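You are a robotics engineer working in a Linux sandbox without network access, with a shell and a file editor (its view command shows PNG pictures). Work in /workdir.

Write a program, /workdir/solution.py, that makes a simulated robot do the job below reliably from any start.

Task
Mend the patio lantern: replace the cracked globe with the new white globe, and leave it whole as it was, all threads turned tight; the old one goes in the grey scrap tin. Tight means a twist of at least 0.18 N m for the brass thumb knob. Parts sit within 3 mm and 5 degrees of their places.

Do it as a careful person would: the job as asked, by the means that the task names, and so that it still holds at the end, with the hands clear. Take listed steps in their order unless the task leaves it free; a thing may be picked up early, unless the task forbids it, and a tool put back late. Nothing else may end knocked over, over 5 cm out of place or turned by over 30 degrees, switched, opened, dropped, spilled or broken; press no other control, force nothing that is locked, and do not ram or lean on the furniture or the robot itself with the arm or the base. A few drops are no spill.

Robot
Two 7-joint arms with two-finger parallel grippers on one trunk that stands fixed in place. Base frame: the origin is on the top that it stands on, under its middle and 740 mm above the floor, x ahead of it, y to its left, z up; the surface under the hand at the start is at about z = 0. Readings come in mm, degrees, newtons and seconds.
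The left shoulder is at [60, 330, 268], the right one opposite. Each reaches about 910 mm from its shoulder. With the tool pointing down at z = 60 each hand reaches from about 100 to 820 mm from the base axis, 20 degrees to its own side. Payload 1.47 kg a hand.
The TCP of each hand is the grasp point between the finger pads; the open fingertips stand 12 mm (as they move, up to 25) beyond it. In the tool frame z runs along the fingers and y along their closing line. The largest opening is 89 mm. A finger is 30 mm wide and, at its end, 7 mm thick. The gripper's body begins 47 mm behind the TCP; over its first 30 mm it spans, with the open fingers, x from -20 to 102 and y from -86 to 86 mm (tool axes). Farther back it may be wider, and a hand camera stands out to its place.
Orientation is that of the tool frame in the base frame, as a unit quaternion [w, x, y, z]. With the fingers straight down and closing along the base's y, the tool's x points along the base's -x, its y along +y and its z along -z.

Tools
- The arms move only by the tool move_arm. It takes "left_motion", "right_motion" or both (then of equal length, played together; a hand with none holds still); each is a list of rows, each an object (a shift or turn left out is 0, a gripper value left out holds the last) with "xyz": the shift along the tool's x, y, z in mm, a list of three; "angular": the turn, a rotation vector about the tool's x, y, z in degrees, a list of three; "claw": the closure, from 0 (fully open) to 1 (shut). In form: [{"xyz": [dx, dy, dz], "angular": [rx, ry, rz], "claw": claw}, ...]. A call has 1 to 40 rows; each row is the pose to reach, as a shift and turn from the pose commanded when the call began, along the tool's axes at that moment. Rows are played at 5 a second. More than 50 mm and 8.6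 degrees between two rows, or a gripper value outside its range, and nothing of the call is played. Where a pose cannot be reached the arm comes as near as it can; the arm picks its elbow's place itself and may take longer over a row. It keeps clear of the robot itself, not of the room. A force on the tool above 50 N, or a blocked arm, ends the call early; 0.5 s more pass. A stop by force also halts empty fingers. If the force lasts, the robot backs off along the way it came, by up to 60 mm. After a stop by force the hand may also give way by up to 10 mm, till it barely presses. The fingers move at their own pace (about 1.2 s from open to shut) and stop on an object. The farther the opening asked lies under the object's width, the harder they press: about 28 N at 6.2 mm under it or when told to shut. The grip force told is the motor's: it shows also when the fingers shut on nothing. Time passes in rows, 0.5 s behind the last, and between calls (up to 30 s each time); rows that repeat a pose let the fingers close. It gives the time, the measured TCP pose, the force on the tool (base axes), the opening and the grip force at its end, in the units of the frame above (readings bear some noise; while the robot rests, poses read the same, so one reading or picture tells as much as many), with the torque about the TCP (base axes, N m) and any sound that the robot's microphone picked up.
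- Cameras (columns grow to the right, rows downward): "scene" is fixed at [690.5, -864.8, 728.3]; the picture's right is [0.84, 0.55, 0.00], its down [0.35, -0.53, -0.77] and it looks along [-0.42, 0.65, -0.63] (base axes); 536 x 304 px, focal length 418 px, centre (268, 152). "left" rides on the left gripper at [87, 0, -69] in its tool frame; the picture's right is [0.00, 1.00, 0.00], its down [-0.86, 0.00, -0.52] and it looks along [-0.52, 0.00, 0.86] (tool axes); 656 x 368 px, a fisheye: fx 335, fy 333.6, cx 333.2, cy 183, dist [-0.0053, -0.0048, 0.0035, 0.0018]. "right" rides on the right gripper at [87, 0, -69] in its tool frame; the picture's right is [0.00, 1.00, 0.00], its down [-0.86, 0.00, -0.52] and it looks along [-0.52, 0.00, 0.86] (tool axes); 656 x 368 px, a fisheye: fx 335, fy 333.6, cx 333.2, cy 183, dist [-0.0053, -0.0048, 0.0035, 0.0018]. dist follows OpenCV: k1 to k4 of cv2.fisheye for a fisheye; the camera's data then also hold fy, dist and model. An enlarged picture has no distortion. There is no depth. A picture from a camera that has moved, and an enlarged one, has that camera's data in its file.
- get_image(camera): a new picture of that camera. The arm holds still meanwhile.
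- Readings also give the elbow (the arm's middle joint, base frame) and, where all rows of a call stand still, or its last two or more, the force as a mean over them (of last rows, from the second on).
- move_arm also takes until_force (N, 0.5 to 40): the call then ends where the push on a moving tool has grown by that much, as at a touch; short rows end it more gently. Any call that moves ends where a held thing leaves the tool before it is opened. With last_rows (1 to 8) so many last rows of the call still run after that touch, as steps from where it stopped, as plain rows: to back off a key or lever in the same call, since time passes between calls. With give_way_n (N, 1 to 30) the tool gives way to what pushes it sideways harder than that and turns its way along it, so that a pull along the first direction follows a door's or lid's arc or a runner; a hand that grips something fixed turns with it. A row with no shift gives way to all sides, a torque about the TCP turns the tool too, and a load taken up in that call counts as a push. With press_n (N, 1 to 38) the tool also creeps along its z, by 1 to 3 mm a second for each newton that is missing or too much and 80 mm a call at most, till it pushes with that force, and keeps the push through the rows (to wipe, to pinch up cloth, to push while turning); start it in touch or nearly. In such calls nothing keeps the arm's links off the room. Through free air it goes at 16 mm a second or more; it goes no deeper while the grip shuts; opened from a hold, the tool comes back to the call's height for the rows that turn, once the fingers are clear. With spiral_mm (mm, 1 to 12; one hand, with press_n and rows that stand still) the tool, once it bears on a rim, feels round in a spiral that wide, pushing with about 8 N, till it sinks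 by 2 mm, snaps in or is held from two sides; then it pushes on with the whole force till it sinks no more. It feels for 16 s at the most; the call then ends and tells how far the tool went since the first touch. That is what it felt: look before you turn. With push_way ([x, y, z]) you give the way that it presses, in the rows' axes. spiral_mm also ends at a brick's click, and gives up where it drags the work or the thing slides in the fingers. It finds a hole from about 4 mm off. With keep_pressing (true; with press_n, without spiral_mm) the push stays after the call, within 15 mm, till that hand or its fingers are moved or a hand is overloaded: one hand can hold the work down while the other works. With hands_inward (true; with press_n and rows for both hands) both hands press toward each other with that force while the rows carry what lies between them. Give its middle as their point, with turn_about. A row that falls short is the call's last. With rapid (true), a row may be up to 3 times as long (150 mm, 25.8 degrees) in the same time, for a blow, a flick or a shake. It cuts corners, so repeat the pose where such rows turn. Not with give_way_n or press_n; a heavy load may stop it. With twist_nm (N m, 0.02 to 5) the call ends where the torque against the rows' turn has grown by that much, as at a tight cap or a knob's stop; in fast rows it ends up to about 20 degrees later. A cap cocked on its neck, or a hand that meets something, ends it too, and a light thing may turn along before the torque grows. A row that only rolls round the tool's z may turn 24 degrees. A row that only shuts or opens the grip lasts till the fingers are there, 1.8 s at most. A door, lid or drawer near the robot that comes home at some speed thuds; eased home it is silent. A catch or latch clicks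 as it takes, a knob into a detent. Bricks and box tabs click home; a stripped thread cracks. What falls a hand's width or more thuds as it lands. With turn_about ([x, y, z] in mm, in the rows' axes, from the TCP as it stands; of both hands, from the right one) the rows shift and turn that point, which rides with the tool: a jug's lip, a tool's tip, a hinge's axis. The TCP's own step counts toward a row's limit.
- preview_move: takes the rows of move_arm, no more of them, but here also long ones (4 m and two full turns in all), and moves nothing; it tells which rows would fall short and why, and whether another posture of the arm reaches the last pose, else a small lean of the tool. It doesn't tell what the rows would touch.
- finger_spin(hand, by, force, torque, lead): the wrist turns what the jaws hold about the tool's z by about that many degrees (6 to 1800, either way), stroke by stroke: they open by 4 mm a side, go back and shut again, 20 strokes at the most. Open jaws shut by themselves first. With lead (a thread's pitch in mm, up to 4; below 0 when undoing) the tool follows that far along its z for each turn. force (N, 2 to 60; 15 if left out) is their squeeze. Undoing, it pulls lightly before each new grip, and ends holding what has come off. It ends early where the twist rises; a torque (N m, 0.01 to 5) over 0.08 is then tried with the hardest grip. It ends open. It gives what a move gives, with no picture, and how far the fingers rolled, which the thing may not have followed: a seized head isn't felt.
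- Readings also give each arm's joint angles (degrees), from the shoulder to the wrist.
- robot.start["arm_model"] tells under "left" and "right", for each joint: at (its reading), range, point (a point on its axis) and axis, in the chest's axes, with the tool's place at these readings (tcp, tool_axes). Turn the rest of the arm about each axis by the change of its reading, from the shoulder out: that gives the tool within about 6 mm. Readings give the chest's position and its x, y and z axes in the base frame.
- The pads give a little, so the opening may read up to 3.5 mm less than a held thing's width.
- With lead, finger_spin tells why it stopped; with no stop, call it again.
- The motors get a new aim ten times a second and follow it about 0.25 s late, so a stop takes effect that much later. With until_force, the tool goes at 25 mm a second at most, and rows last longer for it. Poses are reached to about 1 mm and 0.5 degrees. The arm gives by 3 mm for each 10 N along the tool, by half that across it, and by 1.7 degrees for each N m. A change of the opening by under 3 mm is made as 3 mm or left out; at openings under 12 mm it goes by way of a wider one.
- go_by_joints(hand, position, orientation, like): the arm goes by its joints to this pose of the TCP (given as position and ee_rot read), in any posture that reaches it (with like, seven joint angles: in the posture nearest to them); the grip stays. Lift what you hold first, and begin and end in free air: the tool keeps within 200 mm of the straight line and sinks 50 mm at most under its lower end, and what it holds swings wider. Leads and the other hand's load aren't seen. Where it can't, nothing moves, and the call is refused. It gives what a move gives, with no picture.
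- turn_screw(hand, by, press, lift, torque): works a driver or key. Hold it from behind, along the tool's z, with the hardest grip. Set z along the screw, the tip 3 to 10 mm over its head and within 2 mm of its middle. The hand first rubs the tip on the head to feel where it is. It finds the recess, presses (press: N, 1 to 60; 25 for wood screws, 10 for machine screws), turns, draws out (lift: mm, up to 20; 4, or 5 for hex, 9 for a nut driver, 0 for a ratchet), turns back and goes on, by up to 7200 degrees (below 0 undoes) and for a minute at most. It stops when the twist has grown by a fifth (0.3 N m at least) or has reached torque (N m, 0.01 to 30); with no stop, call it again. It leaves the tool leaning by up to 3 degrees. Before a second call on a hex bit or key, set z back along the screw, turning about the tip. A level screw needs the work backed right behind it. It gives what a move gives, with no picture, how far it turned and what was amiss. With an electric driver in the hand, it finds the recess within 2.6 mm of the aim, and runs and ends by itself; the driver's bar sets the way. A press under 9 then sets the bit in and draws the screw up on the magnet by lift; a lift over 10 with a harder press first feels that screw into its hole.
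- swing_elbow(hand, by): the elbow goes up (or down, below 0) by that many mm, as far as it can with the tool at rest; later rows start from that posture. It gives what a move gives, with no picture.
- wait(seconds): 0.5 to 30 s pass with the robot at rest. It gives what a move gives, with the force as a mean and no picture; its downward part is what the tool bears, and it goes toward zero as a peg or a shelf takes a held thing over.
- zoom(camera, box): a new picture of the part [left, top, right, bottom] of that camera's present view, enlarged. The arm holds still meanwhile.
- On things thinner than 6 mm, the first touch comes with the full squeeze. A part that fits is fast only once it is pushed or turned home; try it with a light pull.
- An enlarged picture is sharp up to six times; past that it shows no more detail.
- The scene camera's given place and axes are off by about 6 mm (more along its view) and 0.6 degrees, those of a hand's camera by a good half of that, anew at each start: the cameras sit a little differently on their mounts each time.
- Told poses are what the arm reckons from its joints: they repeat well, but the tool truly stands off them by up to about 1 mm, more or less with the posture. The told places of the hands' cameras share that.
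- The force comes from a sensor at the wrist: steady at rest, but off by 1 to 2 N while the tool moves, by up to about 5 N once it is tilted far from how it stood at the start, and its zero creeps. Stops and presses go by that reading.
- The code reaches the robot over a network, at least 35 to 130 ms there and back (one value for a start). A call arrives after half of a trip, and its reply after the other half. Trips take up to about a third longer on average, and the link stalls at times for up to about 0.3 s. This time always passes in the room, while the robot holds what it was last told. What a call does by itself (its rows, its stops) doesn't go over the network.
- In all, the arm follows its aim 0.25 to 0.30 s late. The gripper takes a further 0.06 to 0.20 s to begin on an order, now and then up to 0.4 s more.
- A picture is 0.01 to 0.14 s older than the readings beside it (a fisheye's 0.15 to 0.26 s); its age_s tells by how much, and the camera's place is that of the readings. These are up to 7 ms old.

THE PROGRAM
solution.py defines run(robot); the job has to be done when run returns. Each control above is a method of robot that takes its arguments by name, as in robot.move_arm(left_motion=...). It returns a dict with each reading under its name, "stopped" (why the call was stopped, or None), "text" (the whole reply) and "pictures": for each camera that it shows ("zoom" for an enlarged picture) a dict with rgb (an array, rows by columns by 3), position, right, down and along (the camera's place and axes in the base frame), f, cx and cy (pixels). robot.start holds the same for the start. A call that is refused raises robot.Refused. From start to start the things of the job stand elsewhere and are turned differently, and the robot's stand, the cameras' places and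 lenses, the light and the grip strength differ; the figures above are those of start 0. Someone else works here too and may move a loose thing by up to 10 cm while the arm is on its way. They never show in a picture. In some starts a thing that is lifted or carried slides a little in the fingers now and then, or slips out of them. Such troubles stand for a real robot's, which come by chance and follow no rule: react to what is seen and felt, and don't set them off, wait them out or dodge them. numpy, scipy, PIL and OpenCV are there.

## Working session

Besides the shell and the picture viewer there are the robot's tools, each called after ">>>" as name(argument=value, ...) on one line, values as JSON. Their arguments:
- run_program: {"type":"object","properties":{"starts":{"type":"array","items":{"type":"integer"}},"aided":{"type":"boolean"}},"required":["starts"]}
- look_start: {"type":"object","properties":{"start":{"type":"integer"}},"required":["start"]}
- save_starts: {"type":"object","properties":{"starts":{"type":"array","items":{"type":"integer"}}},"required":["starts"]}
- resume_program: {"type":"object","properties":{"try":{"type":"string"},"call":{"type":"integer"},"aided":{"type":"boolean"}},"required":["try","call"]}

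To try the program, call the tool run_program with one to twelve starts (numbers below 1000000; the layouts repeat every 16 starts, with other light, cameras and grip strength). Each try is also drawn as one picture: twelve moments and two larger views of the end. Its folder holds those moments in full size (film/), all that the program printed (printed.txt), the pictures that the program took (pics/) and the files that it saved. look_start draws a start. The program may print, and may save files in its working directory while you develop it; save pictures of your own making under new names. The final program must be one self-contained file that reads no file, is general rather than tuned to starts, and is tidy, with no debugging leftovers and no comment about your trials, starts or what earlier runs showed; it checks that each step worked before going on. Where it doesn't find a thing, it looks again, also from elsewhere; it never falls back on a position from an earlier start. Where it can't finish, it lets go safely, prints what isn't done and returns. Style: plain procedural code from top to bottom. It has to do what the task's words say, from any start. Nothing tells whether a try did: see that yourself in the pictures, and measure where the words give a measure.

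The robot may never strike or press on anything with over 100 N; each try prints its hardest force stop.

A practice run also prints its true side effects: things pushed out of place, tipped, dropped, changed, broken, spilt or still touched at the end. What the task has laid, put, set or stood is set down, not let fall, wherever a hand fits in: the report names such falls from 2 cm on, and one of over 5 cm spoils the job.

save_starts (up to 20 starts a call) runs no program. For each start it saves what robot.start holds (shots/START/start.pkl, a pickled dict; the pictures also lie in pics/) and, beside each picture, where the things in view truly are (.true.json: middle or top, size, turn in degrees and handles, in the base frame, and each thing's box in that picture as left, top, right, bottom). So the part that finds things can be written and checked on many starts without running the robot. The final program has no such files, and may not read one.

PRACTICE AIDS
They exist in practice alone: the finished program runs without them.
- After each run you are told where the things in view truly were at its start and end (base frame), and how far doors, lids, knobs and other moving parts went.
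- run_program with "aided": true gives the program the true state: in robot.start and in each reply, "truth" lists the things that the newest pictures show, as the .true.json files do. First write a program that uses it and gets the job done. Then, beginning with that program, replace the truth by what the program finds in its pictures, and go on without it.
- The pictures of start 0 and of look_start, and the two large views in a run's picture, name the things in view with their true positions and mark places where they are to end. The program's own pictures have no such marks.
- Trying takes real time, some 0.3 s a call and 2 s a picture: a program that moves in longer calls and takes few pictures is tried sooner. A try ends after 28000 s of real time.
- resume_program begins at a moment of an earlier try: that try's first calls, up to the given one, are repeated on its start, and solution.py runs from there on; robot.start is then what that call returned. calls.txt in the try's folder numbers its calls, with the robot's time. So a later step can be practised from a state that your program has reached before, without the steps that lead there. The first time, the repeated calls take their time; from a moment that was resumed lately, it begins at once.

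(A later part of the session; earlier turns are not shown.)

```bash
cd /workdir; cat src/f_kin.py src/g_motion.py
```

```text
# ---------------------------------------------------------------- the arms' kinematics
# All of these take many postures at once: joints has the shape (n, 7).


def forward(arm, joints):
    """Points on the joint axes, the axes, and the TCP with its rotation."""
    rot, shift = np.tile(np.eye(3), (len(joints), 1, 1)), np.zeros((len(joints), 3))
    points, axes = [], []
    for point, axis, angle in zip(arm.points, arm.axes, np.radians(joints - arm.at).T):
        points.append(rot @ point + shift)
        axes.append(rot @ axis)
        cross = np.cross(np.eye(3), axis)
        rot = rot @ (np.eye(3) + np.sin(angle)[:, None, None] * cross + (1 - np.cos(angle))[:, None, None] * (cross @ cross))
        shift = points[-1] - rot @ point
    return np.stack(points, 1), np.stack(axes, 1), rot @ arm.model_tcp + shift, rot @ arm.model_rot


def follow(arm, joints, tcp, rot, rounds=3):
    """Joints that reach the poses with the least motion, as the arm moves them, and the miss in mm."""
    lever = 250.0
    for k in range(rounds + 1):
        points, axes, now, now_rot = forward(arm, joints)
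        miss = np.hstack([tcp - now, lever * Rotation.from_matrix(rot @ now_rot.transpose(0, 2, 1)).as_rotvec()])
        if k == rounds:
            return joints, np.linalg.norm(miss, axis=1)
        columns = np.concatenate([np.cross(axes, now[:, None] - points), lever * axes], 2)
        damped = columns.transpose(0, 2, 1) @ columns + 100.0 * np.eye(6)
        step = np.degrees(columns @ np.linalg.solve(damped, miss[..., None]))[..., 0]
        step /= np.maximum(abs(step).max(1, keepdims=True) / 25.0, 1.0)
        joints = np.clip(joints + step, *arm.limits.T)


def make_arm(hand, start):
    model = start["arm_model"][hand]
    chest, tilt = np.array(start["chest position"]), np.array(start["chest axes"])
    return SimpleNamespace(
        hand=hand, side=1.0 if hand == "left" else -1.0, at=np.array(model["at"]), limits=np.array(model["range"]),
        points=np.array(model["point"]) @ tilt + chest, axes=unit(np.array(model["axis"]) @ tilt),
        model_tcp=np.array(model["tcp"]) @ tilt + chest,
        model_rot=Rotation.from_matrix((np.array(model["tool_axes"]) @ tilt).T).as_matrix(),
        aim=np.array(start[hand + "_position"], float), aim_rot=from_quat(start[hand + "_ee_rot"]),
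        mount=np.zeros(6), zero=np.zeros(3), zero_twist=0.0, holds=None, grip=None)


def link_balls(arm, joints):
    """Centres (n, m, 3) and radii (m) of balls that cover the arm: six for the upper arm, then elbow to wrist."""
    points, axes, _, _ = forward(arm, joints)
    shoulder, upper, elbow, wrist, flange = (points[:, k] for k in (1, 2, 3, 5, 6))
    knee = wrist - axes[:, 4] * ((wrist - elbow) * axes[:, 4]).sum(1, keepdims=True)
    inward = -arm.side * axes[:, 1]
    centres = [shoulder + f * (upper - shoulder) + mm * inward for f, mm in ((0, 0), (0, 62), (0.28, 55), (0.45, 10), (0.7, 0), (1, 0))]
    centres += [elbow] + [knee + f * (wrist - knee) for f in (0.2, 0.4, 0.6, 0.8, 1.0)] + [(wrist + flange) / 2, flange]
    return np.stack(centres, 1), np.array([65, 58, 60, 65, 60, 70, 90, 75, 55, 60, 70, 70, 65, 55.0])


def natural_joints(arm, tcp, rot):
    """The elbow-up postures for poses, and by how many mm they miss."""
    azimuth = heading(tcp - arm.points[1])
    seed = np.tile([0.0, 0.0, 0.0, 80.0, 0.0, 80.0, 0.0], (len(tcp), 1))
    seed[:, 0], seed[:, 6] = -arm.side * azimuth, arm.side * wrap(yaw_of(rot) - azimuth)
    return follow(arm, seed, tcp, rot, 12)


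def hand_balls(opening):
    """Balls (x, y, z, radius in the tool frame) that cover gripper and camera; fingers first."""
    y, tip = opening / 2, tip_reach(opening)
    balls = [(x, s * (y + 4), tip - 8, 8) for x in (-8, 8) for s in (-1, 1)]
    balls += [(0, s * (y + 6), tip - 32, 16) for s in (-1, 1)] + [(0, s * (y + 20), tip - 62, 22) for s in (-1, 1)]
    balls += [(0, s * 28, -95, 42) for s in (-1, 1)] + [(0, 0, -135, 50), (87, 0, -72, 24), (68, 0, -105, 30)]
    return np.array(balls, float)

# ---------------------------------------------------------------- moving and looking
# A pose is (tcp, rot). arm.aim and arm.aim_rot follow the pose that the arm was last told.

GIVE = np.array([0.15, 0.15, 0.3])    # mm that the upright tool yields for each newton


class Mishap(Exception):
    """A step went wrong and can be tried again. Its arguments: what happened, then the things to be found anew."""


class Failure(Exception):
    """The job cannot go on."""


def call(job, name, **arguments):
    try:
        reply = getattr(job.robot, name)(**arguments)
    except job.robot.Refused as refusal:
        raise Mishap("%s was refused: %s" % (name, refusal))
    job.now.update(reply)
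    return reply


def reading(job, arm, name):
    return np.array(job.now[arm.hand + "_" + name], float)


def pose_of(job, arm):
    return reading(job, arm, "position"), from_quat(job.now[arm.hand + "_ee_rot"])


def claw_for(opening):
    return float(np.interp(opening, [0, 12.9, 26.9, 44.6, 58, 70.8, 88.8], [1, 0.85, 0.7, 0.5, 0.35, 0.2, 0]))


def line(start, end, mm, degrees=8.0):
    """Poses on the straight way from start (left out) to end."""
    swing = Rotation.from_matrix(start[1].T @ end[1]).as_rotvec(degrees=True)
    count = int(np.ceil(max(np.linalg.norm(end[0] - start[0]) / mm, np.linalg.norm(swing) / degrees, 1)))
    return [(start[0] + (end[0] - start[0]) * f, start[1] @ turn(swing * f)) for f in np.arange(1, count + 1) / count]


def rows_for(arm, poses, opening=None):
    claw = {} if opening is None else {"claw": claw_for(opening)}
    return [{"xyz": ((tcp - arm.aim) @ arm.aim_rot).tolist(), **claw,
             "angular": Rotation.from_matrix(arm.aim_rot.T @ rot).as_rotvec(degrees=True).tolist()} for tcp, rot in poses]


def play(job, arm, poses, opening=None, **options):
    """Move through the poses. Tells whether the last one was reached without a stop."""
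    for first in range(0, len(poses), 40):
        chunk = poses[first:first + 40]
        reply = call(job, "move_arm", **{arm.hand + "_motion": rows_for(arm, chunk, opening)}, **options)
        arm.aim, arm.aim_rot = chunk[-1]
        if reply["stopped"] or "out of reach" in reply["text"]:
            arm.aim, arm.aim_rot = pose_of(job, arm)
            return False
    return True


def move(job, arm, tcp, rot=None, mm=35.0, rest=0, opening=None, **options):
    """Move straight to a pose and stay there for rest rows."""
    end = np.array(tcp, float), arm.aim_rot if rot is None else rot
    return play(job, arm, line((arm.aim, arm.aim_rot), end, mm) + [end] * rest, opening, **options)


def settle(job, arm, tcp, rot=None, tries=3):
    """Come down onto a pose in free air, and again while the readings show a miss."""
    rot = arm.aim_rot if rot is None else rot
    for _ in range(tries):
        play(job, arm, line((arm.aim, arm.aim_rot), (tcp + 4 * UP, rot), 35.0) + [(tcp, rot)] * 2)
        now, now_rot = pose_of(job, arm)
        lean = Rotation.from_matrix(now_rot @ arm.aim_rot.T).as_rotvec(degrees=True)
        arm.aim, arm.aim_rot = arm.aim + 0.75 * (now - arm.aim), turn(0.75 * lean) @ arm.aim_rot
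        if np.linalg.norm((now - tcp) * [1, 1, 0.5]) < 0.5:
            break
    arm.zero, arm.zero_twist = reading(job, arm, "wrist_force"), reading(job, arm, "wrist_torque")[2]


def felt(job, arm):
    """The force on the tool, less what it read when it last settled in free air."""
    return reading(job, arm, "wrist_force") - arm.zero


def set_fingers(job, arm, opening):
    call(job, "move_arm", **{arm.hand + "_motion": [{"claw": claw_for(opening)}]})


def go_by_joints(job, arm, tcp, rot):
    call(job, "go_by_joints", hand=arm.hand, position=tcp.tolist(), orientation=to_quat(rot),
         like=natural_joints(arm, tcp[None], rot[None])[0][0].tolist())
    arm.aim, arm.aim_rot = pose_of(job, arm)


def view_from(job, picture, arm=None):
    """A picture with its camera's data, ready for measuring."""
    view = SimpleNamespace(
        at=np.array(picture["position"], float), axes=unit(np.array([picture[k] for k in ("right", "down", "along")])).T,
        dist=picture.get("dist"), focal=np.array([picture["f"], picture.get("fy", picture["f"])]),
        centre=np.array([picture["cx"], picture["cy"]]), rgb=picture["rgb"], hand=arm and arm.hand,
        tone=cv2.GaussianBlur(np.log(picture["rgb"].astype(np.float32) + 20), (0, 0), 1.0))
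    if arm:
        view.tcp, view.rot = pose_of(job, arm)
        view.opening = float(reading(job, arm, "opening"))
        remount(view, arm.mount)
    return view


def look(job, arm=None):
    """A wide view from a hand's camera, or from the scene camera."""
    camera = arm.hand if arm else "scene"
    return view_from(job, call(job, "get_image", camera=camera)["pictures"][camera], arm)


def look_closely(job, arm, bodies, margin):
    """An enlarged view of the bodies with a margin round them."""
    rims = [foot + np.array(ring(bulk(shape)[0] + margin, 0, bulk(shape)[1])) @ frame_of(axis).T for shape, foot, axis in bodies]
    rows, cols = job.robot.start["pictures"][arm.hand]["rgb"].shape[:2]
    pixels = np.clip(project(view_from_mount(job, arm), np.vstack(rims)), 0, [cols, rows])
    half = np.clip(np.ptp(pixels, axis=0).max() / 2, 30, rows / 2 - 1)
    middle = np.clip((pixels.min(0) + pixels.max(0)) / 2, half, [cols - half, rows - half])
    box = np.concatenate([middle - half, middle + half]).tolist()
    return view_from(job, call(job, "zoom", camera=arm.hand, box=box)["pictures"]["zoom"], arm)


def view_from_mount(job, arm):
    """Where the hand's camera now is, without a picture."""
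    start = job.robot.start
    view = view_from(job, start["pictures"][arm.hand])
    tcp, rot = pose_of(job, arm)
    change = rot @ from_quat(start[arm.hand + "_ee_rot"]).T
    view.at, view.axes = tcp + change @ (view.at - start[arm.hand + "_position"]), change @ view.axes
    return view


def unfold(job):
    """Raise both hands apart, turning their cameras outward."""
    ways = {}
    for arm in job.arms:
        tcp, rot = arm.aim + [0, 0, max(420 - arm.aim[2], 10)], arm.aim_rot
        end = np.array([400.0, 230.0 * arm.side, 480.0])
        unwind = arm.side * reading(job, arm, "joint angles")[6]
        ways[arm.hand] = [(arm.aim + (tcp - arm.aim) * f, rot) for f in np.linspace(0.2, 1, 5)]
        ways[arm.hand] += [(tcp + (end - tcp) * f, rot @ turn([0, 0, unwind * f])) for f in np.linspace(0.05, 1, 20)]
    call(job, "move_arm", **{arm.hand + "_motion": rows_for(arm, ways[arm.hand]) for arm in job.arms})
    for arm in job.arms:
        arm.aim, arm.aim_rot = pose_of(job, arm)


def roll(job, arm, degrees, step=23.0, **options):
    """Turn the tool about its own axis; positive screws in."""
    count = int(np.ceil(abs(degrees) / step))
    return play(job, arm, [(arm.aim, arm.aim_rot @ turn([0, 0, degrees * (k + 1) / count])) for k in range(count)], **options)


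def wrist_of(arm):
    """How far the camera is turned from the arm's own direction; it falls as the hand screws in."""
    return wrap(yaw_of(arm.aim_rot) - azimuth_of(arm, arm.aim))
```

```bash
cd /workdir; cat src/h_plan.py src/i_survey.py
```

```text
# ---------------------------------------------------------------- keeping clear

MARGIN = 25.0
WRISTS = np.arange(-135.0, 136.0, 15.0)    # turns of the camera away from the arm's own direction
FAIR = 4.0                                 # a pose that costs less needs no second thought


def bulk(shape):
    """Radius and height of the cylinder round a shape."""
    return np.vstack(SECTIONS[shape]).max(0)


def outside(*excess):
    """Signed distance to a block, from how far points lie beyond its faces."""
    excess = np.stack(excess, -1)
    return np.linalg.norm(np.maximum(excess, 0), axis=-1) + np.minimum(excess.max(-1), 0)


def cylinder_gap(points, foot, axis, radius, height):
    z = (points - foot) @ axis
    r = np.sqrt(np.maximum(((points - foot) ** 2).sum(-1) - z * z, 0.0))
    return outside(r - radius, abs(z - height / 2) - height / 2)


def ball_gap(points, centres, radii):
    return (np.linalg.norm(points[..., None, :] - centres, axis=-1) - radii).min(-1)


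def thing_gap(job, points, skip=()):
    """Distance from points to the nearest thing on the table, or to the robot's feet and mast."""
    gaps = [cylinder_gap(points, foot, axis, *bulk(shape)) for name, (shape, foot, axis) in job.parts.items() if name not in skip]
    gaps += [cylinder_gap(points, arm.points[1] * [1, 1, 0], UP, 62, 230) for arm in job.arms]
    gaps.append(cylinder_gap(points, np.zeros(3), UP, 62, 130))
    gaps.append(cylinder_gap(points, np.array([-15.0, 0, 100]), unit(np.array([-135.0, 0, 650])), 32, 700))
    if job.tin and "tin" not in skip:
        _, foot, way = job.tin
        gaps.append(outside(*np.moveaxis(abs((points - foot + 10 * UP) @ np.column_stack([way, np.cross(UP, way), UP])) - TIN, -1, 0)))
    if job.leaflet:
        foot, yaw = job.leaflet
        x, y, z = np.moveaxis((points - foot) @ turn([0, 0, yaw]), -1, 0)
        gaps.append(outside(abs(x) - 210, np.maximum.reduce([0.5 * z - 0.866 * (y + 96), y + 0.147 * z - 96, z - 265])) - 8)
    return np.min(gaps, axis=0)


def beyond(hull, points):
    """How far points lie outside a convex hull on the table."""
    return (points[..., :2] @ hull.equations[:, :2].T + hull.equations[:, 2]).max(-1)


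def load_balls(arm):
    """Points round both ends of the held part, in the tool frame, with radius 0."""
    if not arm.holds:
        return np.zeros((0, 4))
    shape, foot, axis = arm.grip
    radius, height = bulk(shape)
    points = foot + np.array(ring(radius, 0, height))[::2] @ frame_of(axis).T
    return np.column_stack([points, np.zeros(len(points))])


def pose_cost(job, arm, tcp, rot, opening, skip=(), load=np.zeros((0, 4))):
    """For an array of poses: how near each comes to anything, or to the end of the arm's reach. 0 is best."""
    shape = tcp.shape[:-1]
    tcp, rot = tcp.reshape(-1, 3), np.broadcast_to(rot, shape + (3, 3)).reshape(-1, 3, 3)
    joints, miss = natural_joints(arm, tcp, rot)
    links, link_radii = link_balls(arm, joints)
    local = np.vstack([load, hand_balls(opening)])
    hand = tcp[:, None] + local[:, :3] @ rot.transpose(0, 2, 1)
    centres, radii = np.hstack([hand, links[:, 6:]]), np.append(local[:, 3], link_radii[6:])

    other = next(a for a in job.arms if a is not arm)
    other_links, other_radii = link_balls(other, reading(job, other, "joint angles")[None])
    other_hand = hand_balls(89.0)
    other_centres = np.vstack([other_links[0], other.aim + other_hand[:, :3] @ other.aim_rot.T])
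    gap = np.minimum(thing_gap(job, centres, skip), ball_gap(centres, other_centres, np.append(other_radii, other_hand[:, 3])))
    gap = np.minimum(gap, 15 - beyond(job.room, centres))
    gap[:, len(load) + 8:] = np.minimum(gap, centres[..., 2])[:, len(load) + 8:]
    own = ball_gap(hand, links[:, None, :7], link_radii[:7]) - local[:, 3]
    gap = np.minimum((gap - radii).min(1), own.min(1))

    stretch = np.linalg.norm(links[:, 11] - links[:, 0], axis=1)
    slack = np.minimum(joints - arm.limits[:, 0], arm.limits[:, 1] - joints).min(1)
    excess = np.maximum([(MARGIN - gap) / 10, (stretch - 610) / 20, (10 - slack) / 5, miss], 0)
    return (excess ** 2).sum(0).reshape(shape)


def azimuth_of(arm, point):
    return heading(point - arm.points[1])


def cheapest_way(cost, start, end):
    """The cheapest chain of neighbouring cells from start to end."""
    total = np.full(cost.shape, np.inf)
    total[start] = 0.0
    for _ in range(2 * sum(cost.shape)):
        total = np.minimum(total, minimum_filter(total, 3, mode="nearest") + cost)
    way = [end]
    while way[-1] != start:
        corner = np.maximum(np.array(way[-1]) - 1, 0)
        around = total[tuple(slice(low, cell + 2) for low, cell in zip(corner, way[-1]))]
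        way.append(tuple(corner + np.unravel_index(around.argmin(), around.shape)))
    return tuple(np.array(way[::-1]).T)


def route(job, arm, tcp, rot, opening):
    """Poses that lead round the shoulder to a pose, clear of things and, with a load, low. Also their worst cost."""
    shoulder = arm.points[1] * [1, 1, 0]
    first, last = (np.array([azimuth_of(arm, p), np.linalg.norm((p - shoulder)[:2]), wrap(yaw_of(r) - azimuth_of(arm, p)), tilt_of(r)])
                   for p, r in ((arm.aim, arm.aim_rot), (tcp, rot)))
    count = int(max(np.linalg.norm((tcp - arm.aim)[:2]) / 30, *abs(last - first)[[0, 2, 3]] / 12)) + 3
    share = np.linspace(0, 1, count)[:, None, None]
    azimuth, radius, wrist, tilt = (a + (b - a) * share for a, b in zip(first, last))
    bends = np.arange(-3, 4)[:, None] * min(4.0 * count, 50.0)
    load = load_balls(arm)
    floor = min(arm.aim[2], tcp[2], *(40 - load[:, :3] @ rot[2]).max(keepdims=True)) if arm.holds else min(arm.aim[2], tcp[2])
    heights = np.unique([*np.arange(floor, 520, 25.0), arm.aim[2], tcp[2]])
    places = shoulder + level(azimuth) * (radius + bends * np.sin(np.pi * share))[..., None] + UP * heights[:, None]
    rots = tool_down(azimuth + wrist, tilt)
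    cost = pose_cost(job, arm, places, rots, opening, [arm.holds], load)
    ends = [(k, 3, int(np.searchsorted(heights, z))) for k, z in ((0, arm.aim[2]), (count - 1, tcp[2]))]
    way = cheapest_way(cost + 0.05 + 0.0004 * heights + 0.0004 * abs(bends), *ends)

    points = np.vstack([arm.aim, places[way], tcp])
    points = (points[:-2] + 4 * points[1:-1] + points[2:]) / 6
    corners = [(arm.aim, arm.aim_rot), *zip(points[1:-1], rots[way[0][1:-1], 0, 0]), (tcp, rot)]
    return [pose for a, b in zip(corners, corners[1:]) for pose in line(a, b, 45.0)], float(cost[way].max())


def parts_on_lantern(job):
    return [name for name, (_, foot, _) in job.parts.items()
            if np.linalg.norm((foot - job.parts["base"][1])[:2]) < 12 and all(arm.holds != name for arm in job.arms)]


def stances(job, arm, name, foot):
    """For each tilt that the part allows: the cost and best tool rotation to hold it standing at foot and to lift it."""
    width, height, depth, tilts = GRIPS[PARTS[name][0]]
    skip, rise = [name, "tin"] if foot[2] > 2 else [name], 60.0
    if foot[2] > 30:
        skip, rise = parts_on_lantern(job) + [name], POST_TOP + 12 - foot[2]
    if arm.holds:
        tilts = [np.degrees(np.arctan2(arm.grip[2][0], -arm.grip[2][2]))]
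    tilts = np.array(tilts, float)[:, None]
    rots = tool_down(azimuth_of(arm, foot) + WRISTS, tilts)
    tcps = foot + UP * (height + np.array([0, rise])[:, None, None, None]) - depth * rots[..., 2]
    cost = pose_cost(job, arm, tcps, rots, min(width + 30, 89), skip).sum(0) + (WRISTS / 150) ** 2 + (tilts / 40) ** 2
    return cost.min(1), rots[np.arange(len(rots)), cost.argmin(1)]


def best_grip(job, arms, name, *feet):
    """The cheapest way for one of the arms to hold a part at all these places: cost, arm and rotations."""
    choices = []
    for arm in arms:
        costs, rots = zip(*(stances(job, arm, name, foot) for foot in feet))
        k = np.sum(costs, axis=0).argmin()
        choices.append((float(np.sum(costs, axis=0)[k]), arm, [r[k] for r in rots]))
    return min(choices, key=lambda choice: choice[0])


def free_swing(job, arm):
    """The widest range of WRISTS through which the hand can turn the knob, and the cost there."""
    foot = job.parts["base"][1]
    tcps = foot + UP * np.array([168.0, 185.0])[:, None, None] + np.zeros((len(WRISTS), 3))
    cost = pose_cost(job, arm, tcps, tool_down(azimuth_of(arm, foot) + WRISTS), 45.0, parts_on_lantern(job)).max(0)
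    low = high = (cost + (WRISTS / 150) ** 2).argmin()
    free = np.append(cost < cost[low] + 1.0, False)
    while free[low - 1]:
        low -= 1
    while free[high + 1]:
        high += 1
    return WRISTS[low], WRISTS[high], float(cost[low:high + 1].min())


def free_spots(job, name, *near):
    """Places on the table where a part can stand well apart from the rest, the handiest first."""
    spots = np.dstack([GRID, np.zeros(GRID.shape[:2])])[::4, ::4][job.table[::4, ::4]]
    gap = thing_gap(job, spots + UP * 20, [name]) - bulk(PARTS[name][0])[0]
    way = sum(np.linalg.norm((spots - point)[:, :2], axis=1) for point in near) / len(near)
    order = np.argsort(way + 6 * np.maximum(60 - gap, 0))
    chosen = []
    for spot in spots[order][gap[order] > 30]:
        if len(chosen) < 24 and all(np.linalg.norm(spot - other) > 50 for other in chosen):
            chosen.append(spot)
    return chosen

# ---------------------------------------------------------------- the survey

# Poses (x, y toward the arm's side, z, yaw toward that side, tilt) from which a hand surveys; it rests in the last.
LOOKOUTS = [(350, 200, 500, -10, 0), (600, 200, 500, -10, 31), (330, 340, 680, 0, 35)]
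MORE_LOOKOUTS = [(480, 260, 620, 35, 15), (330, 160, 560, -60, 0), LOOKOUTS[-1]]


def lookout_pose(arm, x, y, z, yaw, tilt):
    return np.array([x, y * arm.side, z], float), tool_down(yaw * arm.side, tilt)


def place_things(job, views):
    """Find the things in wide views and note them in job. Gives the names of those that are missing."""
    maps = carve(views)
    allowed = np.any([cells_within(arm.points[1], 950) for arm in job.arms], axis=0)
    allowed &= (GRID[..., 0] > -50) & (abs(GRID[..., 1]) < 700) & ~cells_within(np.zeros(3), 60)
    for arm in job.arms:
        allowed &= ~cells_within(arm.points[1], 80)
    found = {}
    for name, radius in (("leaflet", 90), ("lantern", 65), ("tin", 70), ("new globe", 0)):
        found[name] = match(maps, name, allowed)
        if found[name]:
            allowed &= ~cells_within(found[name][0], radius)
    missing = [name for name in ("lantern", "tin", "new globe") if not found[name]]
    if missing:
        return missing

    job.parts = {name: (shape, found["lantern"][0] + UP * z, UP) for name, (shape, z) in PARTS.items()}
    job.parts["new globe"] = "globe", found["new globe"][0], UP
    job.tin = "tin", found["tin"][0], level(found["tin"][1])
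    job.leaflet = found["leaflet"] and found["leaflet"][:2]

    # The table spans at least what stands on it, and the room at least the robot and the wood in view.
    standing = [arm.points[1] + [0, s * 50, 0] for arm in job.arms for s in (-1, 1)]
    standing += [found[name][0] + 50 * level(angle) for name in found if found[name] for angle in range(0, 360, 45)]
    bare = (maps["free"][0] > 0.5).astype(np.uint8)
    job.table = (beyond(ConvexHull(np.array(standing)[:, :2]), GRID) < -45) & (cv2.blur(bare.astype(float), (15, 15)) > 0.95)
    wood = GRID[cv2.erode(bare, np.ones((3, 3))) > 0]
    job.room = ConvexHull(np.vstack([wood, [(x, y) for x in (-200, 300) for y in (-480, 480)]]))
    return []


def survey(job):
    unfold(job)
    views = []
    for lookouts in (LOOKOUTS, MORE_LOOKOUTS):
        for arm in job.arms:
            if lookouts is LOOKOUTS:
                go_by_joints(job, arm, *lookout_pose(arm, *lookouts[0]))
            for lookout in lookouts:
                move(job, arm, *lookout_pose(arm, *lookout), rest=1)
                views.append(look(job, arm))
        missing = place_things(job, views)
        if not missing:
            return
    raise Failure("could not find the " + " and the ".join(missing))


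def choose_worker(job):
    """The arm that is better placed for the work at the lantern."""
    def cost(arm):
        low, high, least = free_swing(job, arm)
        distance = np.linalg.norm((job.parts["base"][1] - arm.points[1])[:2])
        return least + (270 - (high - low)) / 60 + abs(distance - 400) / 200
    return min(job.arms, key=cost)
```

```bash
cd /workdir; cat src/j_handle.py src/k_knob.py
```

```text
# ---------------------------------------------------------------- locating parts from close by

SEEN = 0.62    # the least score of an outline that is really there


def travel(job, arm, tcp, rot, opening=None):
    """Go to a pose through free air, and keep the elbow up."""
    poses, _ = route(job, arm, tcp, rot, opening or float(reading(job, arm, "opening")))
    play(job, arm, poses + poses[-1:], opening)
    check_held(job, arm)
    if np.linalg.norm(reading(job, arm, "position") - tcp) > 15:
        raise Mishap("the arm was stopped on its way")
    natural = forward(arm, natural_joints(arm, tcp[None], rot[None])[0])[0][0, 3]
    if np.linalg.norm(reading(job, arm, "elbow") - natural) > 50:
        call(job, "swing_elbow", hand=arm.hand, by=100)


def held_body(job, arm):
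    shape, foot, axis = arm.grip
    tcp, rot = pose_of(job, arm)
    return shape, tcp + rot @ foot, rot @ axis


def check_held(job, arm):
    if arm.holds and reading(job, arm, "opening") < GRIPS[arm.grip[0]][0] - 5:
        name, job.parts[arm.holds], arm.holds = arm.holds, held_body(job, arm), None
        raise Mishap("the %s slipped out" % name, name)


def group_of(job, name):
    """The parts that stand together with this one, from the bottom up."""
    together = parts_on_lantern(job)
    return together if name in together else [name]


def bystanders(job, names):
    """The bodies of all other parts that are not in a hand."""
    return [body for name, body in job.parts.items() if name not in [*names, *(arm.holds for arm in job.arms)]]


def top_of(job, name):
    """The height of all that stands with a part."""
    return max(foot[2] + max(axis[2], 0) * bulk(shape)[1] + np.hypot(*axis[:2]) * bulk(shape)[0]
               for shape, foot, axis in (job.parts[other] for other in group_of(job, name)))


def measure(job, view, names, radius, cover=()):
    """Find parts that stand together within a radius of their noted place and note where they are. Tells whether they show."""
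    bodies = [job.parts[name] for name in names]
    others = [*cover, *bystanders(job, names)]
    shift, score = search([view], bodies, radius, 1.5, others)
    if score < SEEN:
        return False
    bodies, _, _ = fit_bodies([view], shifted(bodies, shift), [(2.0, 0.1, 0.05)] * len(bodies), others)
    for name, (shape, foot, axis) in zip(names, bodies):
        job.parts[name] = shape, np.append(foot[:2], job.parts[name][1][2]), job.parts[name][2]
    return True


def measure_grip(job, arm, view, others=()):
    """Note how the held part sits in the fingers."""
    check_held(job, arm)
    body = held_body(job, arm)
    (best,), (share,), _ = fit_bodies([view], [body], [(1.0, 0.2, 0.3)], others)
    (slid,), (slid_share,), _ = fit_bodies([view], [body], [(4.0, 4.0, 4.0)], others, reaches=(6, 4, 2.5, 1.6, 1, 0.6, 0.45, 0.45))
    shape, foot, axis = slid if slid_share > share + 0.1 else best
    arm.grip = shape, (foot - view.tcp) @ view.rot, axis @ view.rot
    return max(share, slid_share)


def grip_pose(name, foot, rot):
    _, height, depth, _ = GRIPS[PARTS[name][0]]
    return foot + UP * height - depth * rot[:, 2]


def locate(job, arm, name, radius):
    """Take a close look at a part and all that stands with it."""
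    names = group_of(job, name)
    if not measure(job, look_closely(job, arm, [job.parts[other] for other in names], radius), names, radius):
        raise Mishap("the %s is not where it was" % names[0], names[0])


def hover_over(job, arm, name, rot, opening):
    """Bring the open hand over a part, its fingertips above all that stands there, and locate the part."""
    for _ in range(3):
        foot = job.parts[name][1]
        travel(job, arm, np.append(grip_pose(name, foot, rot)[:2], top_of(job, name) + 40), rot, opening)
        locate(job, arm, name, 16)
        if np.linalg.norm(job.parts[name][1] - foot) < 8:
            return


def calibrate(job):
    """Fit the true mounting of the worker's camera to views of the whole lantern from three sides."""
    arm = job.worker
    low, high, _ = free_swing(job, arm)
    wrists = np.linspace(max(low, -110), min(high, 110), 3)
    hover_over(job, arm, "knob", tool_down(azimuth_of(arm, job.parts["base"][1]) + wrists[0]), 89.0)
    names, foot = parts_on_lantern(job), job.parts["base"][1]
    views = []
    for wrist in wrists:
        roll(job, arm, wrist_of(arm) - wrist)
        settle(job, arm, foot + UP * 198, tool_down(azimuth_of(arm, foot) + wrist), tries=1)
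        views.append(look_closely(job, arm, [job.parts[name] for name in names], 14))
    bodies = [(PARTS[name][0], foot + UP * PARTS[name][1], UP) for name in names]
    hood = bodies[names.index("hood")]
    (found,), _, coarse = fit_bodies(views, [hood], [(5, 0.1, 0.05)], [b for b in bodies if b is not hood], (3, 0.3), (9, 6, 5, 3, 2))
    bodies = shifted(bodies, (found[1] - hood[1]) * [1, 1, 0])
    bodies, share, fine = fit_bodies(views, bodies, [(5, 0.1, 0.05)] * len(bodies), (), (3, 0.3), (2, 1.5, 1, 0.6, 0.5, 0.5))
    if share[names.index("hood")] < 0.5:
        raise Mishap("the lantern's outline does not fit its pictures")
    arm.mount = arm.mount + coarse + fine
    for name, (shape, found, _) in zip(names, bodies):
        job.parts[name] = shape, np.append(found[:2], PARTS[name][1]), UP


# ---------------------------------------------------------------- picking up and putting down


def grasp(job, arm, name):
    """Shut the fingers on a part and note how it sits."""
    set_fingers(job, arm, 0)
    shape, foot, axis = job.parts[name]
    if abs(reading(job, arm, "opening") - GRIPS[shape][0]) > 4:
        raise Mishap("the fingers missed the " + name, name)
    tcp, rot = pose_of(job, arm)
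    arm.holds, arm.grip = name, (shape, (foot - tcp) @ rot * [1, 0, 1], axis @ rot)


def release(job, arm):
    """Let go of what the hand holds and rise clear of it."""
    name, (shape, foot, axis) = arm.holds, held_body(job, arm)
    job.parts[name], arm.holds = (shape, foot, axis), None
    set_fingers(job, arm, min(GRIPS[shape][0] + 24, 89))
    move(job, arm, np.append(arm.aim[:2], top_of(job, name) + 40), rest=1)


def lift(job, arm):
    """Raise the held part clear of the table or the post; one that sticks is let back."""
    name, start, height = arm.holds, arm.aim, held_body(job, arm)[1][2]
    clear = move(job, arm, start + UP * (POST_TOP + 10 - height if height > 30 else 25), mm=5, until_force=6)
    check_held(job, arm)
    if not clear:
        lower(job, arm, height)
        release(job, arm)
        raise Mishap("the %s did not come free" % name, name)


def pick(job, arm, name, rot):
    opening = min(GRIPS[PARTS[name][0]][0] + 26, 89)
    hover_over(job, arm, name, rot, opening)
    tcp = grip_pose(name, job.parts[name][1], rot)
    if not move(job, arm, tcp + UP * 12, rot, mm=5, until_force=5):
        raise Mishap("the fingers met something over the " + name, name)
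    settle(job, arm, tcp, rot, tries=2)
    grasp(job, arm, name)
    lift(job, arm)


def carrying_pose(arm, foot, rot):
    """The pose, near rot, that has the held part upright with its foot there."""
    _, grip_foot, grip_axis = arm.grip
    rot = turn(np.degrees(np.cross(rot @ grip_axis, UP))) @ rot
    return foot - rot @ grip_foot, rot


def lower(job, arm, height):
    """Lower the held part till it touches, at most a little under a height. Gives the height of its foot."""
    down = arm.aim + UP * (height - held_body(job, arm)[1][2])
    if arm.aim[2] - down[2] < 12 or move(job, arm, down + UP * 6, mm=3, until_force=3):
        move(job, arm, down - UP * 4, mm=1.2, until_force=3)
    check_held(job, arm)
    return held_body(job, arm)[1][2]


def set_down(job, arm, foot, rot):
    """Stand the held part on the table or in the tin."""
    name = arm.holds
    above = carrying_pose(arm, foot + UP * 42, rot)
    if np.linalg.norm(above[0] - arm.aim) > 25:
        travel(job, arm, *above)
    measure_grip(job, arm, look_closely(job, arm, [held_body(job, arm)], 10))
    settle(job, arm, *carrying_pose(arm, foot + UP * 30, rot), tries=1)
    if abs(lower(job, arm, foot[2]) - foot[2]) > 6:
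        raise Mishap("the %s met something on its way down" % name)
    release(job, arm)
    job.parts[name] = PARTS[name][0], np.append(job.parts[name][1][:2], foot[2]), UP
    locate(job, arm, name, 8)


def line_up(job, arm, rot, height, radius):
    """Look at the held part and the lantern together, and bring the part over its seat at that height."""
    names = group_of(job, "base")
    view = look_closely(job, arm, [held_body(job, arm), *(job.parts[name] for name in names)], 6)
    measure_grip(job, arm, view, [job.parts[name] for name in names])
    if not measure(job, view, names, radius, [held_body(job, arm)]):
        raise Mishap("the lantern is not where it was", "base")
    if arm.holds == "knob" and np.linalg.norm(arm.grip[1] - [0, 0, sum(GRIPS["knob"][1:3])]) > 2:
        raise Mishap("the knob has slid in the fingers", "grip")
    seat = job.parts["new globe" if arm.holds == "guard" else "base"][1]
    settle(job, arm, *carrying_pose(arm, np.append(seat[:2], height), rot))


def stack(job, arm, rot):
    """Lower the held part onto its seat on the lantern, without letting go."""
    name, (shape, seat) = arm.holds, PARTS[arm.holds]
    seat = POST_TOP - 0.4 if name == "knob" else seat
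    travel(job, arm, *carrying_pose(arm, job.parts["base"][1] + UP * (POST_TOP + 14), rot))
    line_up(job, arm, rot, ENTRY[shape], 16)
    for attempt in range(5):
        if attempt or ENTRY[shape] < POST_TOP:
            line_up(job, arm, rot, ENTRY[shape], 6)
        if attempt > 1:
            settle(job, arm, arm.aim + 1.3 * level(120.0 * attempt))
        if lower(job, arm, seat) < seat + 2.5:
            return
        move(job, arm, arm.aim + UP * (ENTRY[shape] + 4 - held_body(job, arm)[1][2]), mm=6)
    raise Mishap("the %s does not go onto its seat" % name, "grip")

# ---------------------------------------------------------------- the thread
# The hand bears down while it turns the knob, so that friction keeps the lantern from turning along.
# job.risen is how many mm the knob stands over its seat, or None while it is off the post.

TIGHT = 0.18


def twist(job, arm):
    """The torque that resists screwing in."""
    return float(reading(job, arm, "wrist_torque")[2] - arm.zero_twist)


def bear(job, arm, force):
    """Press down with a force and yield to any push from the side."""
    for _ in range(6):
        excess = felt(job, arm) - UP * force
        if abs(excess[2]) < 1.5 + 0.1 * force and np.linalg.norm(excess[:2]) < 1.5 + 0.1 * force:
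            return
        move(job, arm, arm.aim + GIVE * np.clip(excess, -12, 12), rest=1)


def screw(job, arm, degrees, step, torque=None):
    """Turn the held knob, inward if positive. Tells whether the torque ended the turn."""
    before = wrist_of(arm)
    roll(job, arm, degrees, step, **({"twist_nm": torque} if torque else {}))
    job.risen = float(np.clip(job.risen - PITCH * (before - wrist_of(arm)) / 360, 0.0, THREAD))
    return "torque" in (job.now["stopped"] or "")


def take_knob(job, arm, wrist, deeper=0.0):
    """Take a new, well centred hold of the knob on the post, with the hand at that wrist angle."""
    if arm.holds:
        arm.holds = None
        set_fingers(job, arm, 50)
    foot = np.append(job.parts["base"][1][:2], PARTS["knob"][1] + job.risen)
    job.parts["knob"] = "knob", foot, UP
    over = grip_pose("knob", foot, tool_down(0.0)) + UP * 14
    if np.linalg.norm((over - arm.aim)[:2]) > 8 or abs(tilt_of(arm.aim_rot)) > 4:
        hover_over(job, arm, "knob", tool_down(azimuth_of(arm, foot) + wrist), 50.0)
    else:
        move(job, arm, over, tool_down(yaw_of(arm.aim_rot)), opening=50)
        roll(job, arm, wrist_of(arm) - wrist)
        locate(job, arm, "knob", 8)
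    rot = tool_down(azimuth_of(arm, foot) + wrist)
    settle(job, arm, grip_pose("knob", job.parts["knob"][1], rot) - UP * deeper, rot)
    grasp(job, arm, "knob")


def is_attached(job, arm):
    """Pull lightly at the held knob. One that is free is left a little above the post."""
    eased = arm.aim + GIVE * felt(job, arm)
    move(job, arm, eased + UP * 2.2, mm=2, rest=2)
    if felt(job, arm)[2] > -2.5 and move(job, arm, eased + UP * 9, mm=1.5, until_force=3) and felt(job, arm)[2] > -2.5:
        job.risen = None
        return False
    move(job, arm, eased, mm=3)
    return True


def wrench(job, arm, wrist, degrees):
    """Turn the knob with the fingertips pressed on the hood, which leaves the grip all its friction for turning."""
    take_knob(job, arm, wrist, deeper=1.5)
    bear(job, arm, 30)
    for _ in range(round(abs(degrees) / 24)):
        screw(job, arm, np.sign(degrees) * 24, 2.0)
        bear(job, arm, 30)
    bear(job, arm, 0)


def unscrew(job, arm):
    """Undo the knob and end with it in the hand."""
    low, high, _ = free_swing(job, arm)
    stuck = job.risen < 0.5
    for _ in range(int(4000 / (high - low))):
        if stuck:
            wrench(job, arm, low, -48)
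        take_knob(job, arm, low)
        bear(job, arm, 6)
        stuck = screw(job, arm, low - high, 15.0, 0.14) and job.risen < 1.5
        if not is_attached(job, arm):
            return
    raise Failure("the knob does not come off")


def tighten(job, arm, wrist, torque):
    """Turn the knob with the fingertips clear of the hood. Tells whether it resisted with that torque."""
    take_knob(job, arm, wrist, deeper=-1.5)
    bear(job, arm, 12)
    tight = screw(job, arm, 36, 1.5, float(np.clip(torque - twist(job, arm), 0.1, 0.35)))
    bear(job, arm, 0)
    return tight


def screw_on(job, arm):
    """Run the knob down the post and tighten it."""
    low, high, _ = free_swing(job, arm)
    torques = [TIGHT + 0.05, TIGHT + 0.04, TIGHT + 0.02, TIGHT + 0.01]
    for _ in range(int(4000 / (high - low))):
        if not arm.holds or wrist_of(arm) < high - 20:
            take_knob(job, arm, high)
        bear(job, arm, 9)
        snug = screw(job, arm, wrist_of(arm) - low, 12.0, 0.1)
        if not is_attached(job, arm):
            raise Mishap("the knob did not catch the thread")
        if snug and job.risen < 2:
            if len(torques) < 3 or EXTRA:
                wrench(job, arm, high, 24)
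            if tighten(job, arm, high, torques.pop(0)):
                return release(job, arm)
            if not torques:
                break
    raise Failure("the knob does not get tight")
```

```bash
cd /workdir; cat src/l_recover.py src/z_run.py
```

```text
# ---------------------------------------------------------------- finding again what was moved or has fallen


def middle_of(body):
    shape, foot, axis = body
    return foot + axis * bulk(shape)[1] / 2


def resting_bodies(shape, place):
    """The ways in which a part can rest at a place on the table, upright first."""
    radius, height = bulk(shape)
    bodies = [(shape, place, UP)]
    if shape != "globe":
        bodies.append((shape, place + UP * height, -UP))
    if shape != "hood":
        ways = level(np.arange(0.0, 180 if shape == "globe" else 360, 15))
        bodies += [(shape, place + UP * radius - way * height / 2, way) for way in ways]
    return bodies


def look_over(job, arm, place, height, wrists):
    """Bring the camera to see a place from a height, by the handiest of these wrist angles."""
    tilt = max(tilt_of(arm.aim_rot), 0.0) if arm.holds else np.arange(0.0, 41.0, 10.0)[:, None]
    rots = tool_down(azimuth_of(arm, place) + np.array(wrists), tilt).reshape(-1, 3, 3)
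    tcps = place - rots[..., 2] * (height - place[2]) / -rots[:, 2:, 2]
    best = (pose_cost(job, arm, tcps, rots, 89.0, [arm.holds], load_balls(arm)) + (tilt_of(rots) / 40) ** 2).argmin()
    travel(job, arm, tcps[best], rots[best], None if arm.holds else 89.0)


def look_round(job, arm, place, height):
    """Wide views of a place from different sides."""
    views = []
    for wrists in ((-90, -60, -30), (90, 60, 30)):
        look_over(job, arm, place, height, wrists)
        views.append(look(job, arm))
    return views


def find_tin(job, views, radius, least, cover=()):
    _, foot, way = job.tin
    tins = [("tin", foot, level(heading(way) + angle)) for angle in (range(-90, 90, 6) if radius > 30 else (-4, 0, 4))]
    (shift, score), tin = max(((search(views, [tin], radius, 3.0, cover), tin) for tin in tins), key=lambda found: found[0][1])
    if score > least:
        job.tin = shifted([tin], shift)[0]
    return score > least


def find_lantern(job, arm, views, radius):
    names = parts_on_lantern(job)
    before = [job.parts[name] for name in names]
    shift, _ = search(views, before, radius, 3.0)
    job.parts.update(zip(names, shifted(before, shift)))
    look_over(job, arm, job.parts["base"][1] + UP * 100, 260 if arm.holds else 200, (0, -45, 45))
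    cover = [held_body(job, arm)] if arm.holds else []
    if measure(job, look_closely(job, arm, [job.parts[name] for name in names], 16), names, 16, cover):
        return True
    job.parts.update(zip(names, before))
    return False


def find_part(job, arm, name, views, radius):
    """Search the table for a loose part in any resting pose, and confirm it from close by."""
    shape, place = job.parts[name][0], middle_of(job.parts[name]) * [1, 1, 0]
    others = bystanders(job, [name])

    def vacant(shifts):
        return thing_gap(job, place + shifts + UP * 10, [name, "tin"]) > min(bulk(shape)[0], bulk(shape)[1] / 2) - 5

    guesses = [(*search(views, [body], radius, 3.0, others, vacant), body) for body in resting_bodies(shape, place)]
    tried = []
    for shift, _, body in sorted(guesses, key=lambda guess: -guess[1]):
        if len(tried) == 3 or any(np.linalg.norm(shift - other) < 25 for other in tried):
            continue
        tried.append(shift)
        spot = place + shift
        spot[2] = TIN_FLOOR if in_tin(job, spot) else 0.0
        job.parts[name] = shifted([body], spot - place)[0]
        look_over(job, arm, spot + UP * 20, top_of(job, name) + 70, (0, -45, 45, -90, 90))
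        view = look_closely(job, arm, [job.parts[name]], 25)
        (shift, score), body = max(((search([view], [b], 14, 1.5, others), b) for b in resting_bodies(shape, spot)), key=lambda found: found[0][1])
        if score > SEEN:
            (job.parts[name],), _, _ = fit_bodies([view], shifted([body], shift), [(2.0, 0.1, 0.05 if body[2][2] else 5.0)], others)
            return True
    job.parts[name] = shape, place, UP
    return False


def in_tin(job, point):
    _, foot, way = job.tin
    return (abs((point - foot) @ np.column_stack([way, np.cross(UP, way)])) < TIN[:2]).all()


def is_seated(job, name):
    return name in parts_on_lantern(job) and abs(job.parts[name][1][2] - PARTS[name][1]) < 0.1


def find_on_lantern(job, arm, name):
    """Look for a part on its seat, or caught higher up on the post, and note it there. Tells whether it shows."""
    shape, seat = PARTS[name]
    below = [other for other in parts_on_lantern(job) if other != name]
    base = job.parts["base"][1]
    view = look_closely(job, arm, [(shape, base + UP * max(seat, POST_TOP - 30), UP), *(job.parts[other] for other in below)], 8)
    others = bystanders(job, [name])
    for heights, radius in (([seat], 3), (np.arange(seat, POST_TOP + 3, 3.0), 10)):
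        bodies = [(shape, base + UP * z, UP) for z in heights]
        (shift, score), body = max(((search([view], [b], radius, 1.0, others), b) for b in bodies), key=lambda found: found[0][1])
        if score > SEEN:
            ((_, foot, axis),), _, _ = fit_bodies([view], shifted([body], shift), [(1.0, 2.0, 2.0)], others)
            seated = abs(foot[2] - seat) < 2.5 and axis[2] > np.cos(np.radians(4))
            job.parts[name] = shape, np.append(foot[:2], seat if seated else max(foot[2], seat + 2.5)), UP
            if name == "knob":
                job.risen = job.parts[name][1][2] - seat
            if not measure(job, view, [*below, name], 4):
                raise Mishap("the lantern is not where it was", "base")
            return True
    return False


def find_again(job, arm, name):
    """Find the tin, the lantern or a part, from farther up if need be."""
    if name not in ("tin", "base") and np.linalg.norm((job.parts[name][1] - job.parts["base"][1])[:2]) < 30:
        look_over(job, arm, job.parts["base"][1] + UP * 100, 200, (0, -45, 45))
        if find_on_lantern(job, arm, name):
            return
    if name == "knob":
        job.risen = None
    for height, radius in ((260, 130), (380, 300)):
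        views = look_round(job, arm, (job.tin if name == "tin" else job.parts[name])[1] * [1, 1, 0], height)
        if name == "tin" and find_tin(job, views, radius, 0.55) or name == "base" and find_lantern(job, arm, views, radius):
            return
        if name not in ("tin", "base") and find_part(job, arm, name, views, radius):
            return
    raise Failure("could not find the %s again" % name)


def put_down(job, arm):
    """Stand what the hand holds on the handiest free spot."""
    name, here = arm.holds, arm.aim * [1, 1, 0]
    choices = [(*best_grip(job, [arm], name, spot), spot) for spot in free_spots(job, name, here)[:10]]
    _, _, (rot,), spot = min(choices, key=lambda choice: choice[0] + np.linalg.norm(choice[3] - here) / 100)
    set_down(job, arm, spot, rot)


def back_off(job, arm):
    """Rise clear of whatever the hand is at. It opens first, unless it has a loose part."""
    if arm.holds == "knob" and job.risen is not None:
        arm.holds = None
    if not arm.holds:
        set_fingers(job, arm, 89)
    lowest = held_body(job, arm)[1][2] if arm.holds else arm.aim[2] - 15
    clear = 170 if np.linalg.norm((arm.aim - job.parts["base"][1])[:2]) < 110 else 45 if arm.holds else 100
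    move(job, arm, arm.aim + UP * max(clear - lowest, 0), mm=8, rest=1)


def attempt(job, step, *arguments):
    """Run a step; after a mishap clear up what is in doubt and run it again."""
    doubts = []
    for _ in range(10):
        try:
            while doubts:
                if doubts[0] != "grip":
                    find_again(job, job.active, doubts[0])
                elif job.active.holds:
                    put_down(job, job.active)
                doubts.pop(0)
            return step(job, *arguments)
        except Mishap as mishap:
            last, *names = mishap.args
            print("trying again:", last)
            doubts = list(dict.fromkeys(names + doubts))
            back_off(job, job.active)
    raise Failure(last)

# ---------------------------------------------------------------- the job


def rest(job, arm):
    pose = lookout_pose(arm, *LOOKOUTS[-1])
    if np.linalg.norm(arm.aim - pose[0]) > 30:
        travel(job, arm, *pose)


def take_turn(job, arm):
    """Make room for an arm."""
    if job.active is not arm:
        rest(job, job.active)
    job.active = arm


def fetch(job, name, goal):
    """Pick up a part so that it can be stood at a goal, by way of a free spot if one hold does not serve both places.

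    Gives the arm and its rotation at the goal. Only the worker acts at the lantern.
    """
    if job.active.holds:
        return job.active, best_grip(job, [job.active], name, goal)[2][0]
    foot = job.parts[name][1]
    givers, takers = ([job.worker] if place[2] > 30 else job.arms for place in (foot, goal))
    cost, arm, (first, second) = best_grip(job, [job.worker], name, foot, goal)
    if cost > FAIR and name.endswith("globe"):
        relays = [(best_grip(job, givers, name, foot, spot), best_grip(job, takers, name, spot, goal), spot)
                  for spot in free_spots(job, name, foot, goal)]
        give, take, spot = min(relays, key=lambda relay: relay[0][0] + relay[1][0])
        if give[0] + take[0] < cost - 2:
            take_turn(job, give[1])
            pick(job, give[1], name, give[2][0])
            set_down(job, give[1], spot, give[2][1])
            _, arm, (first, second) = take
    take_turn(job, arm)
    pick(job, arm, name, first)
    return arm, second


def lay_aside(job, name):
    """Take a part off the lantern and stand it on a free spot."""
    arm, base = job.worker, job.parts["base"][1]
    if name == "knob" and job.risen is not None:
        unscrew(job, arm)
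    elif name in parts_on_lantern(job):
        foot = job.parts[name][1]
        fetch(job, name, min(free_spots(job, name, base)[:10],
                             key=lambda spot: best_grip(job, [arm], name, foot, spot)[0] + np.linalg.norm(spot - base) / 100))
    if arm.holds:
        put_down(job, arm)


def discard_globe(job):
    """Stand the cracked globe in the tin."""
    if job.active.holds or not in_tin(job, middle_of(job.parts["old globe"])):
        arm, rot = fetch(job, "old globe", job.tin[1] + UP * TIN_FLOOR)
        travel(job, arm, *carrying_pose(arm, job.tin[1] + UP * 46, rot))
        if not find_tin(job, [look(job, arm)], 20, 0.7, [held_body(job, arm)]):
            raise Mishap("the tin is not where it was", "tin")
        set_down(job, arm, job.tin[1] + UP * TIN_FLOOR, rot)


def put_on(job, name):
    """Seat a part on the lantern."""
    if not is_seated(job, name):
        arm, rot = fetch(job, name, job.parts["base"][1] + UP * PARTS[name][1])
        stack(job, arm, rot)
        release(job, arm)
        if not find_on_lantern(job, arm, name) or not is_seated(job, name):
            raise Mishap("the %s is not on its seat" % name, name)


def put_on_knob(job):
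    arm = job.worker
    if job.risen is None:
        fetch(job, "knob", job.parts["base"][1] + UP * POST_TOP)
        stack(job, arm, tool_down(azimuth_of(arm, job.parts["base"][1]) + free_swing(job, arm)[1]))
        job.risen = THREAD
    screw_on(job, arm)
    if not find_on_lantern(job, arm, "knob") or not is_seated(job, "knob"):
        unscrew(job, arm)
        raise Mishap("the knob jammed before it was down", "grip")


def stop_safely(job):
    """Stand down whatever is in the hand and leave the lantern alone."""
    for step in (back_off, put_down, back_off, rest):
        try:
            if step is not put_down or job.active.holds:
                step(job, job.active)
        except (Mishap, Failure) as trouble:
            print("while letting go:", trouble.args[0])


def run(robot):
    job = SimpleNamespace(robot=robot, now=dict(robot.start), active=None, risen=0.0,
                          arms=[make_arm(hand, robot.start) for hand in ("left", "right")])
    steps = [("locate the lantern", calibrate), ("unscrew the knob", lay_aside, "knob"),
             ("take off the hood", lay_aside, "hood"), ("take off the guard", lay_aside, "guard"),
             ("put the cracked globe in the tin", discard_globe), ("put on the new globe", put_on, "new globe"),
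             ("put on the guard", put_on, "guard"), ("put on the hood", put_on, "hood"), ("tighten the knob", put_on_knob)]
    try:
        survey(job)
        job.active = job.worker = choose_worker(job)
        while steps:
            attempt(job, *steps[0][1:])
            steps.pop(0)
        print("done: the lantern is whole with its new globe, and the cracked one is in the tin")
    except (Mishap, Failure) as trouble:
        print("stopped: %s. Not done: %s" % (trouble.args[0], "; ".join(step[0] for step in steps)))
    if job.active:
        stop_safely(job)
```

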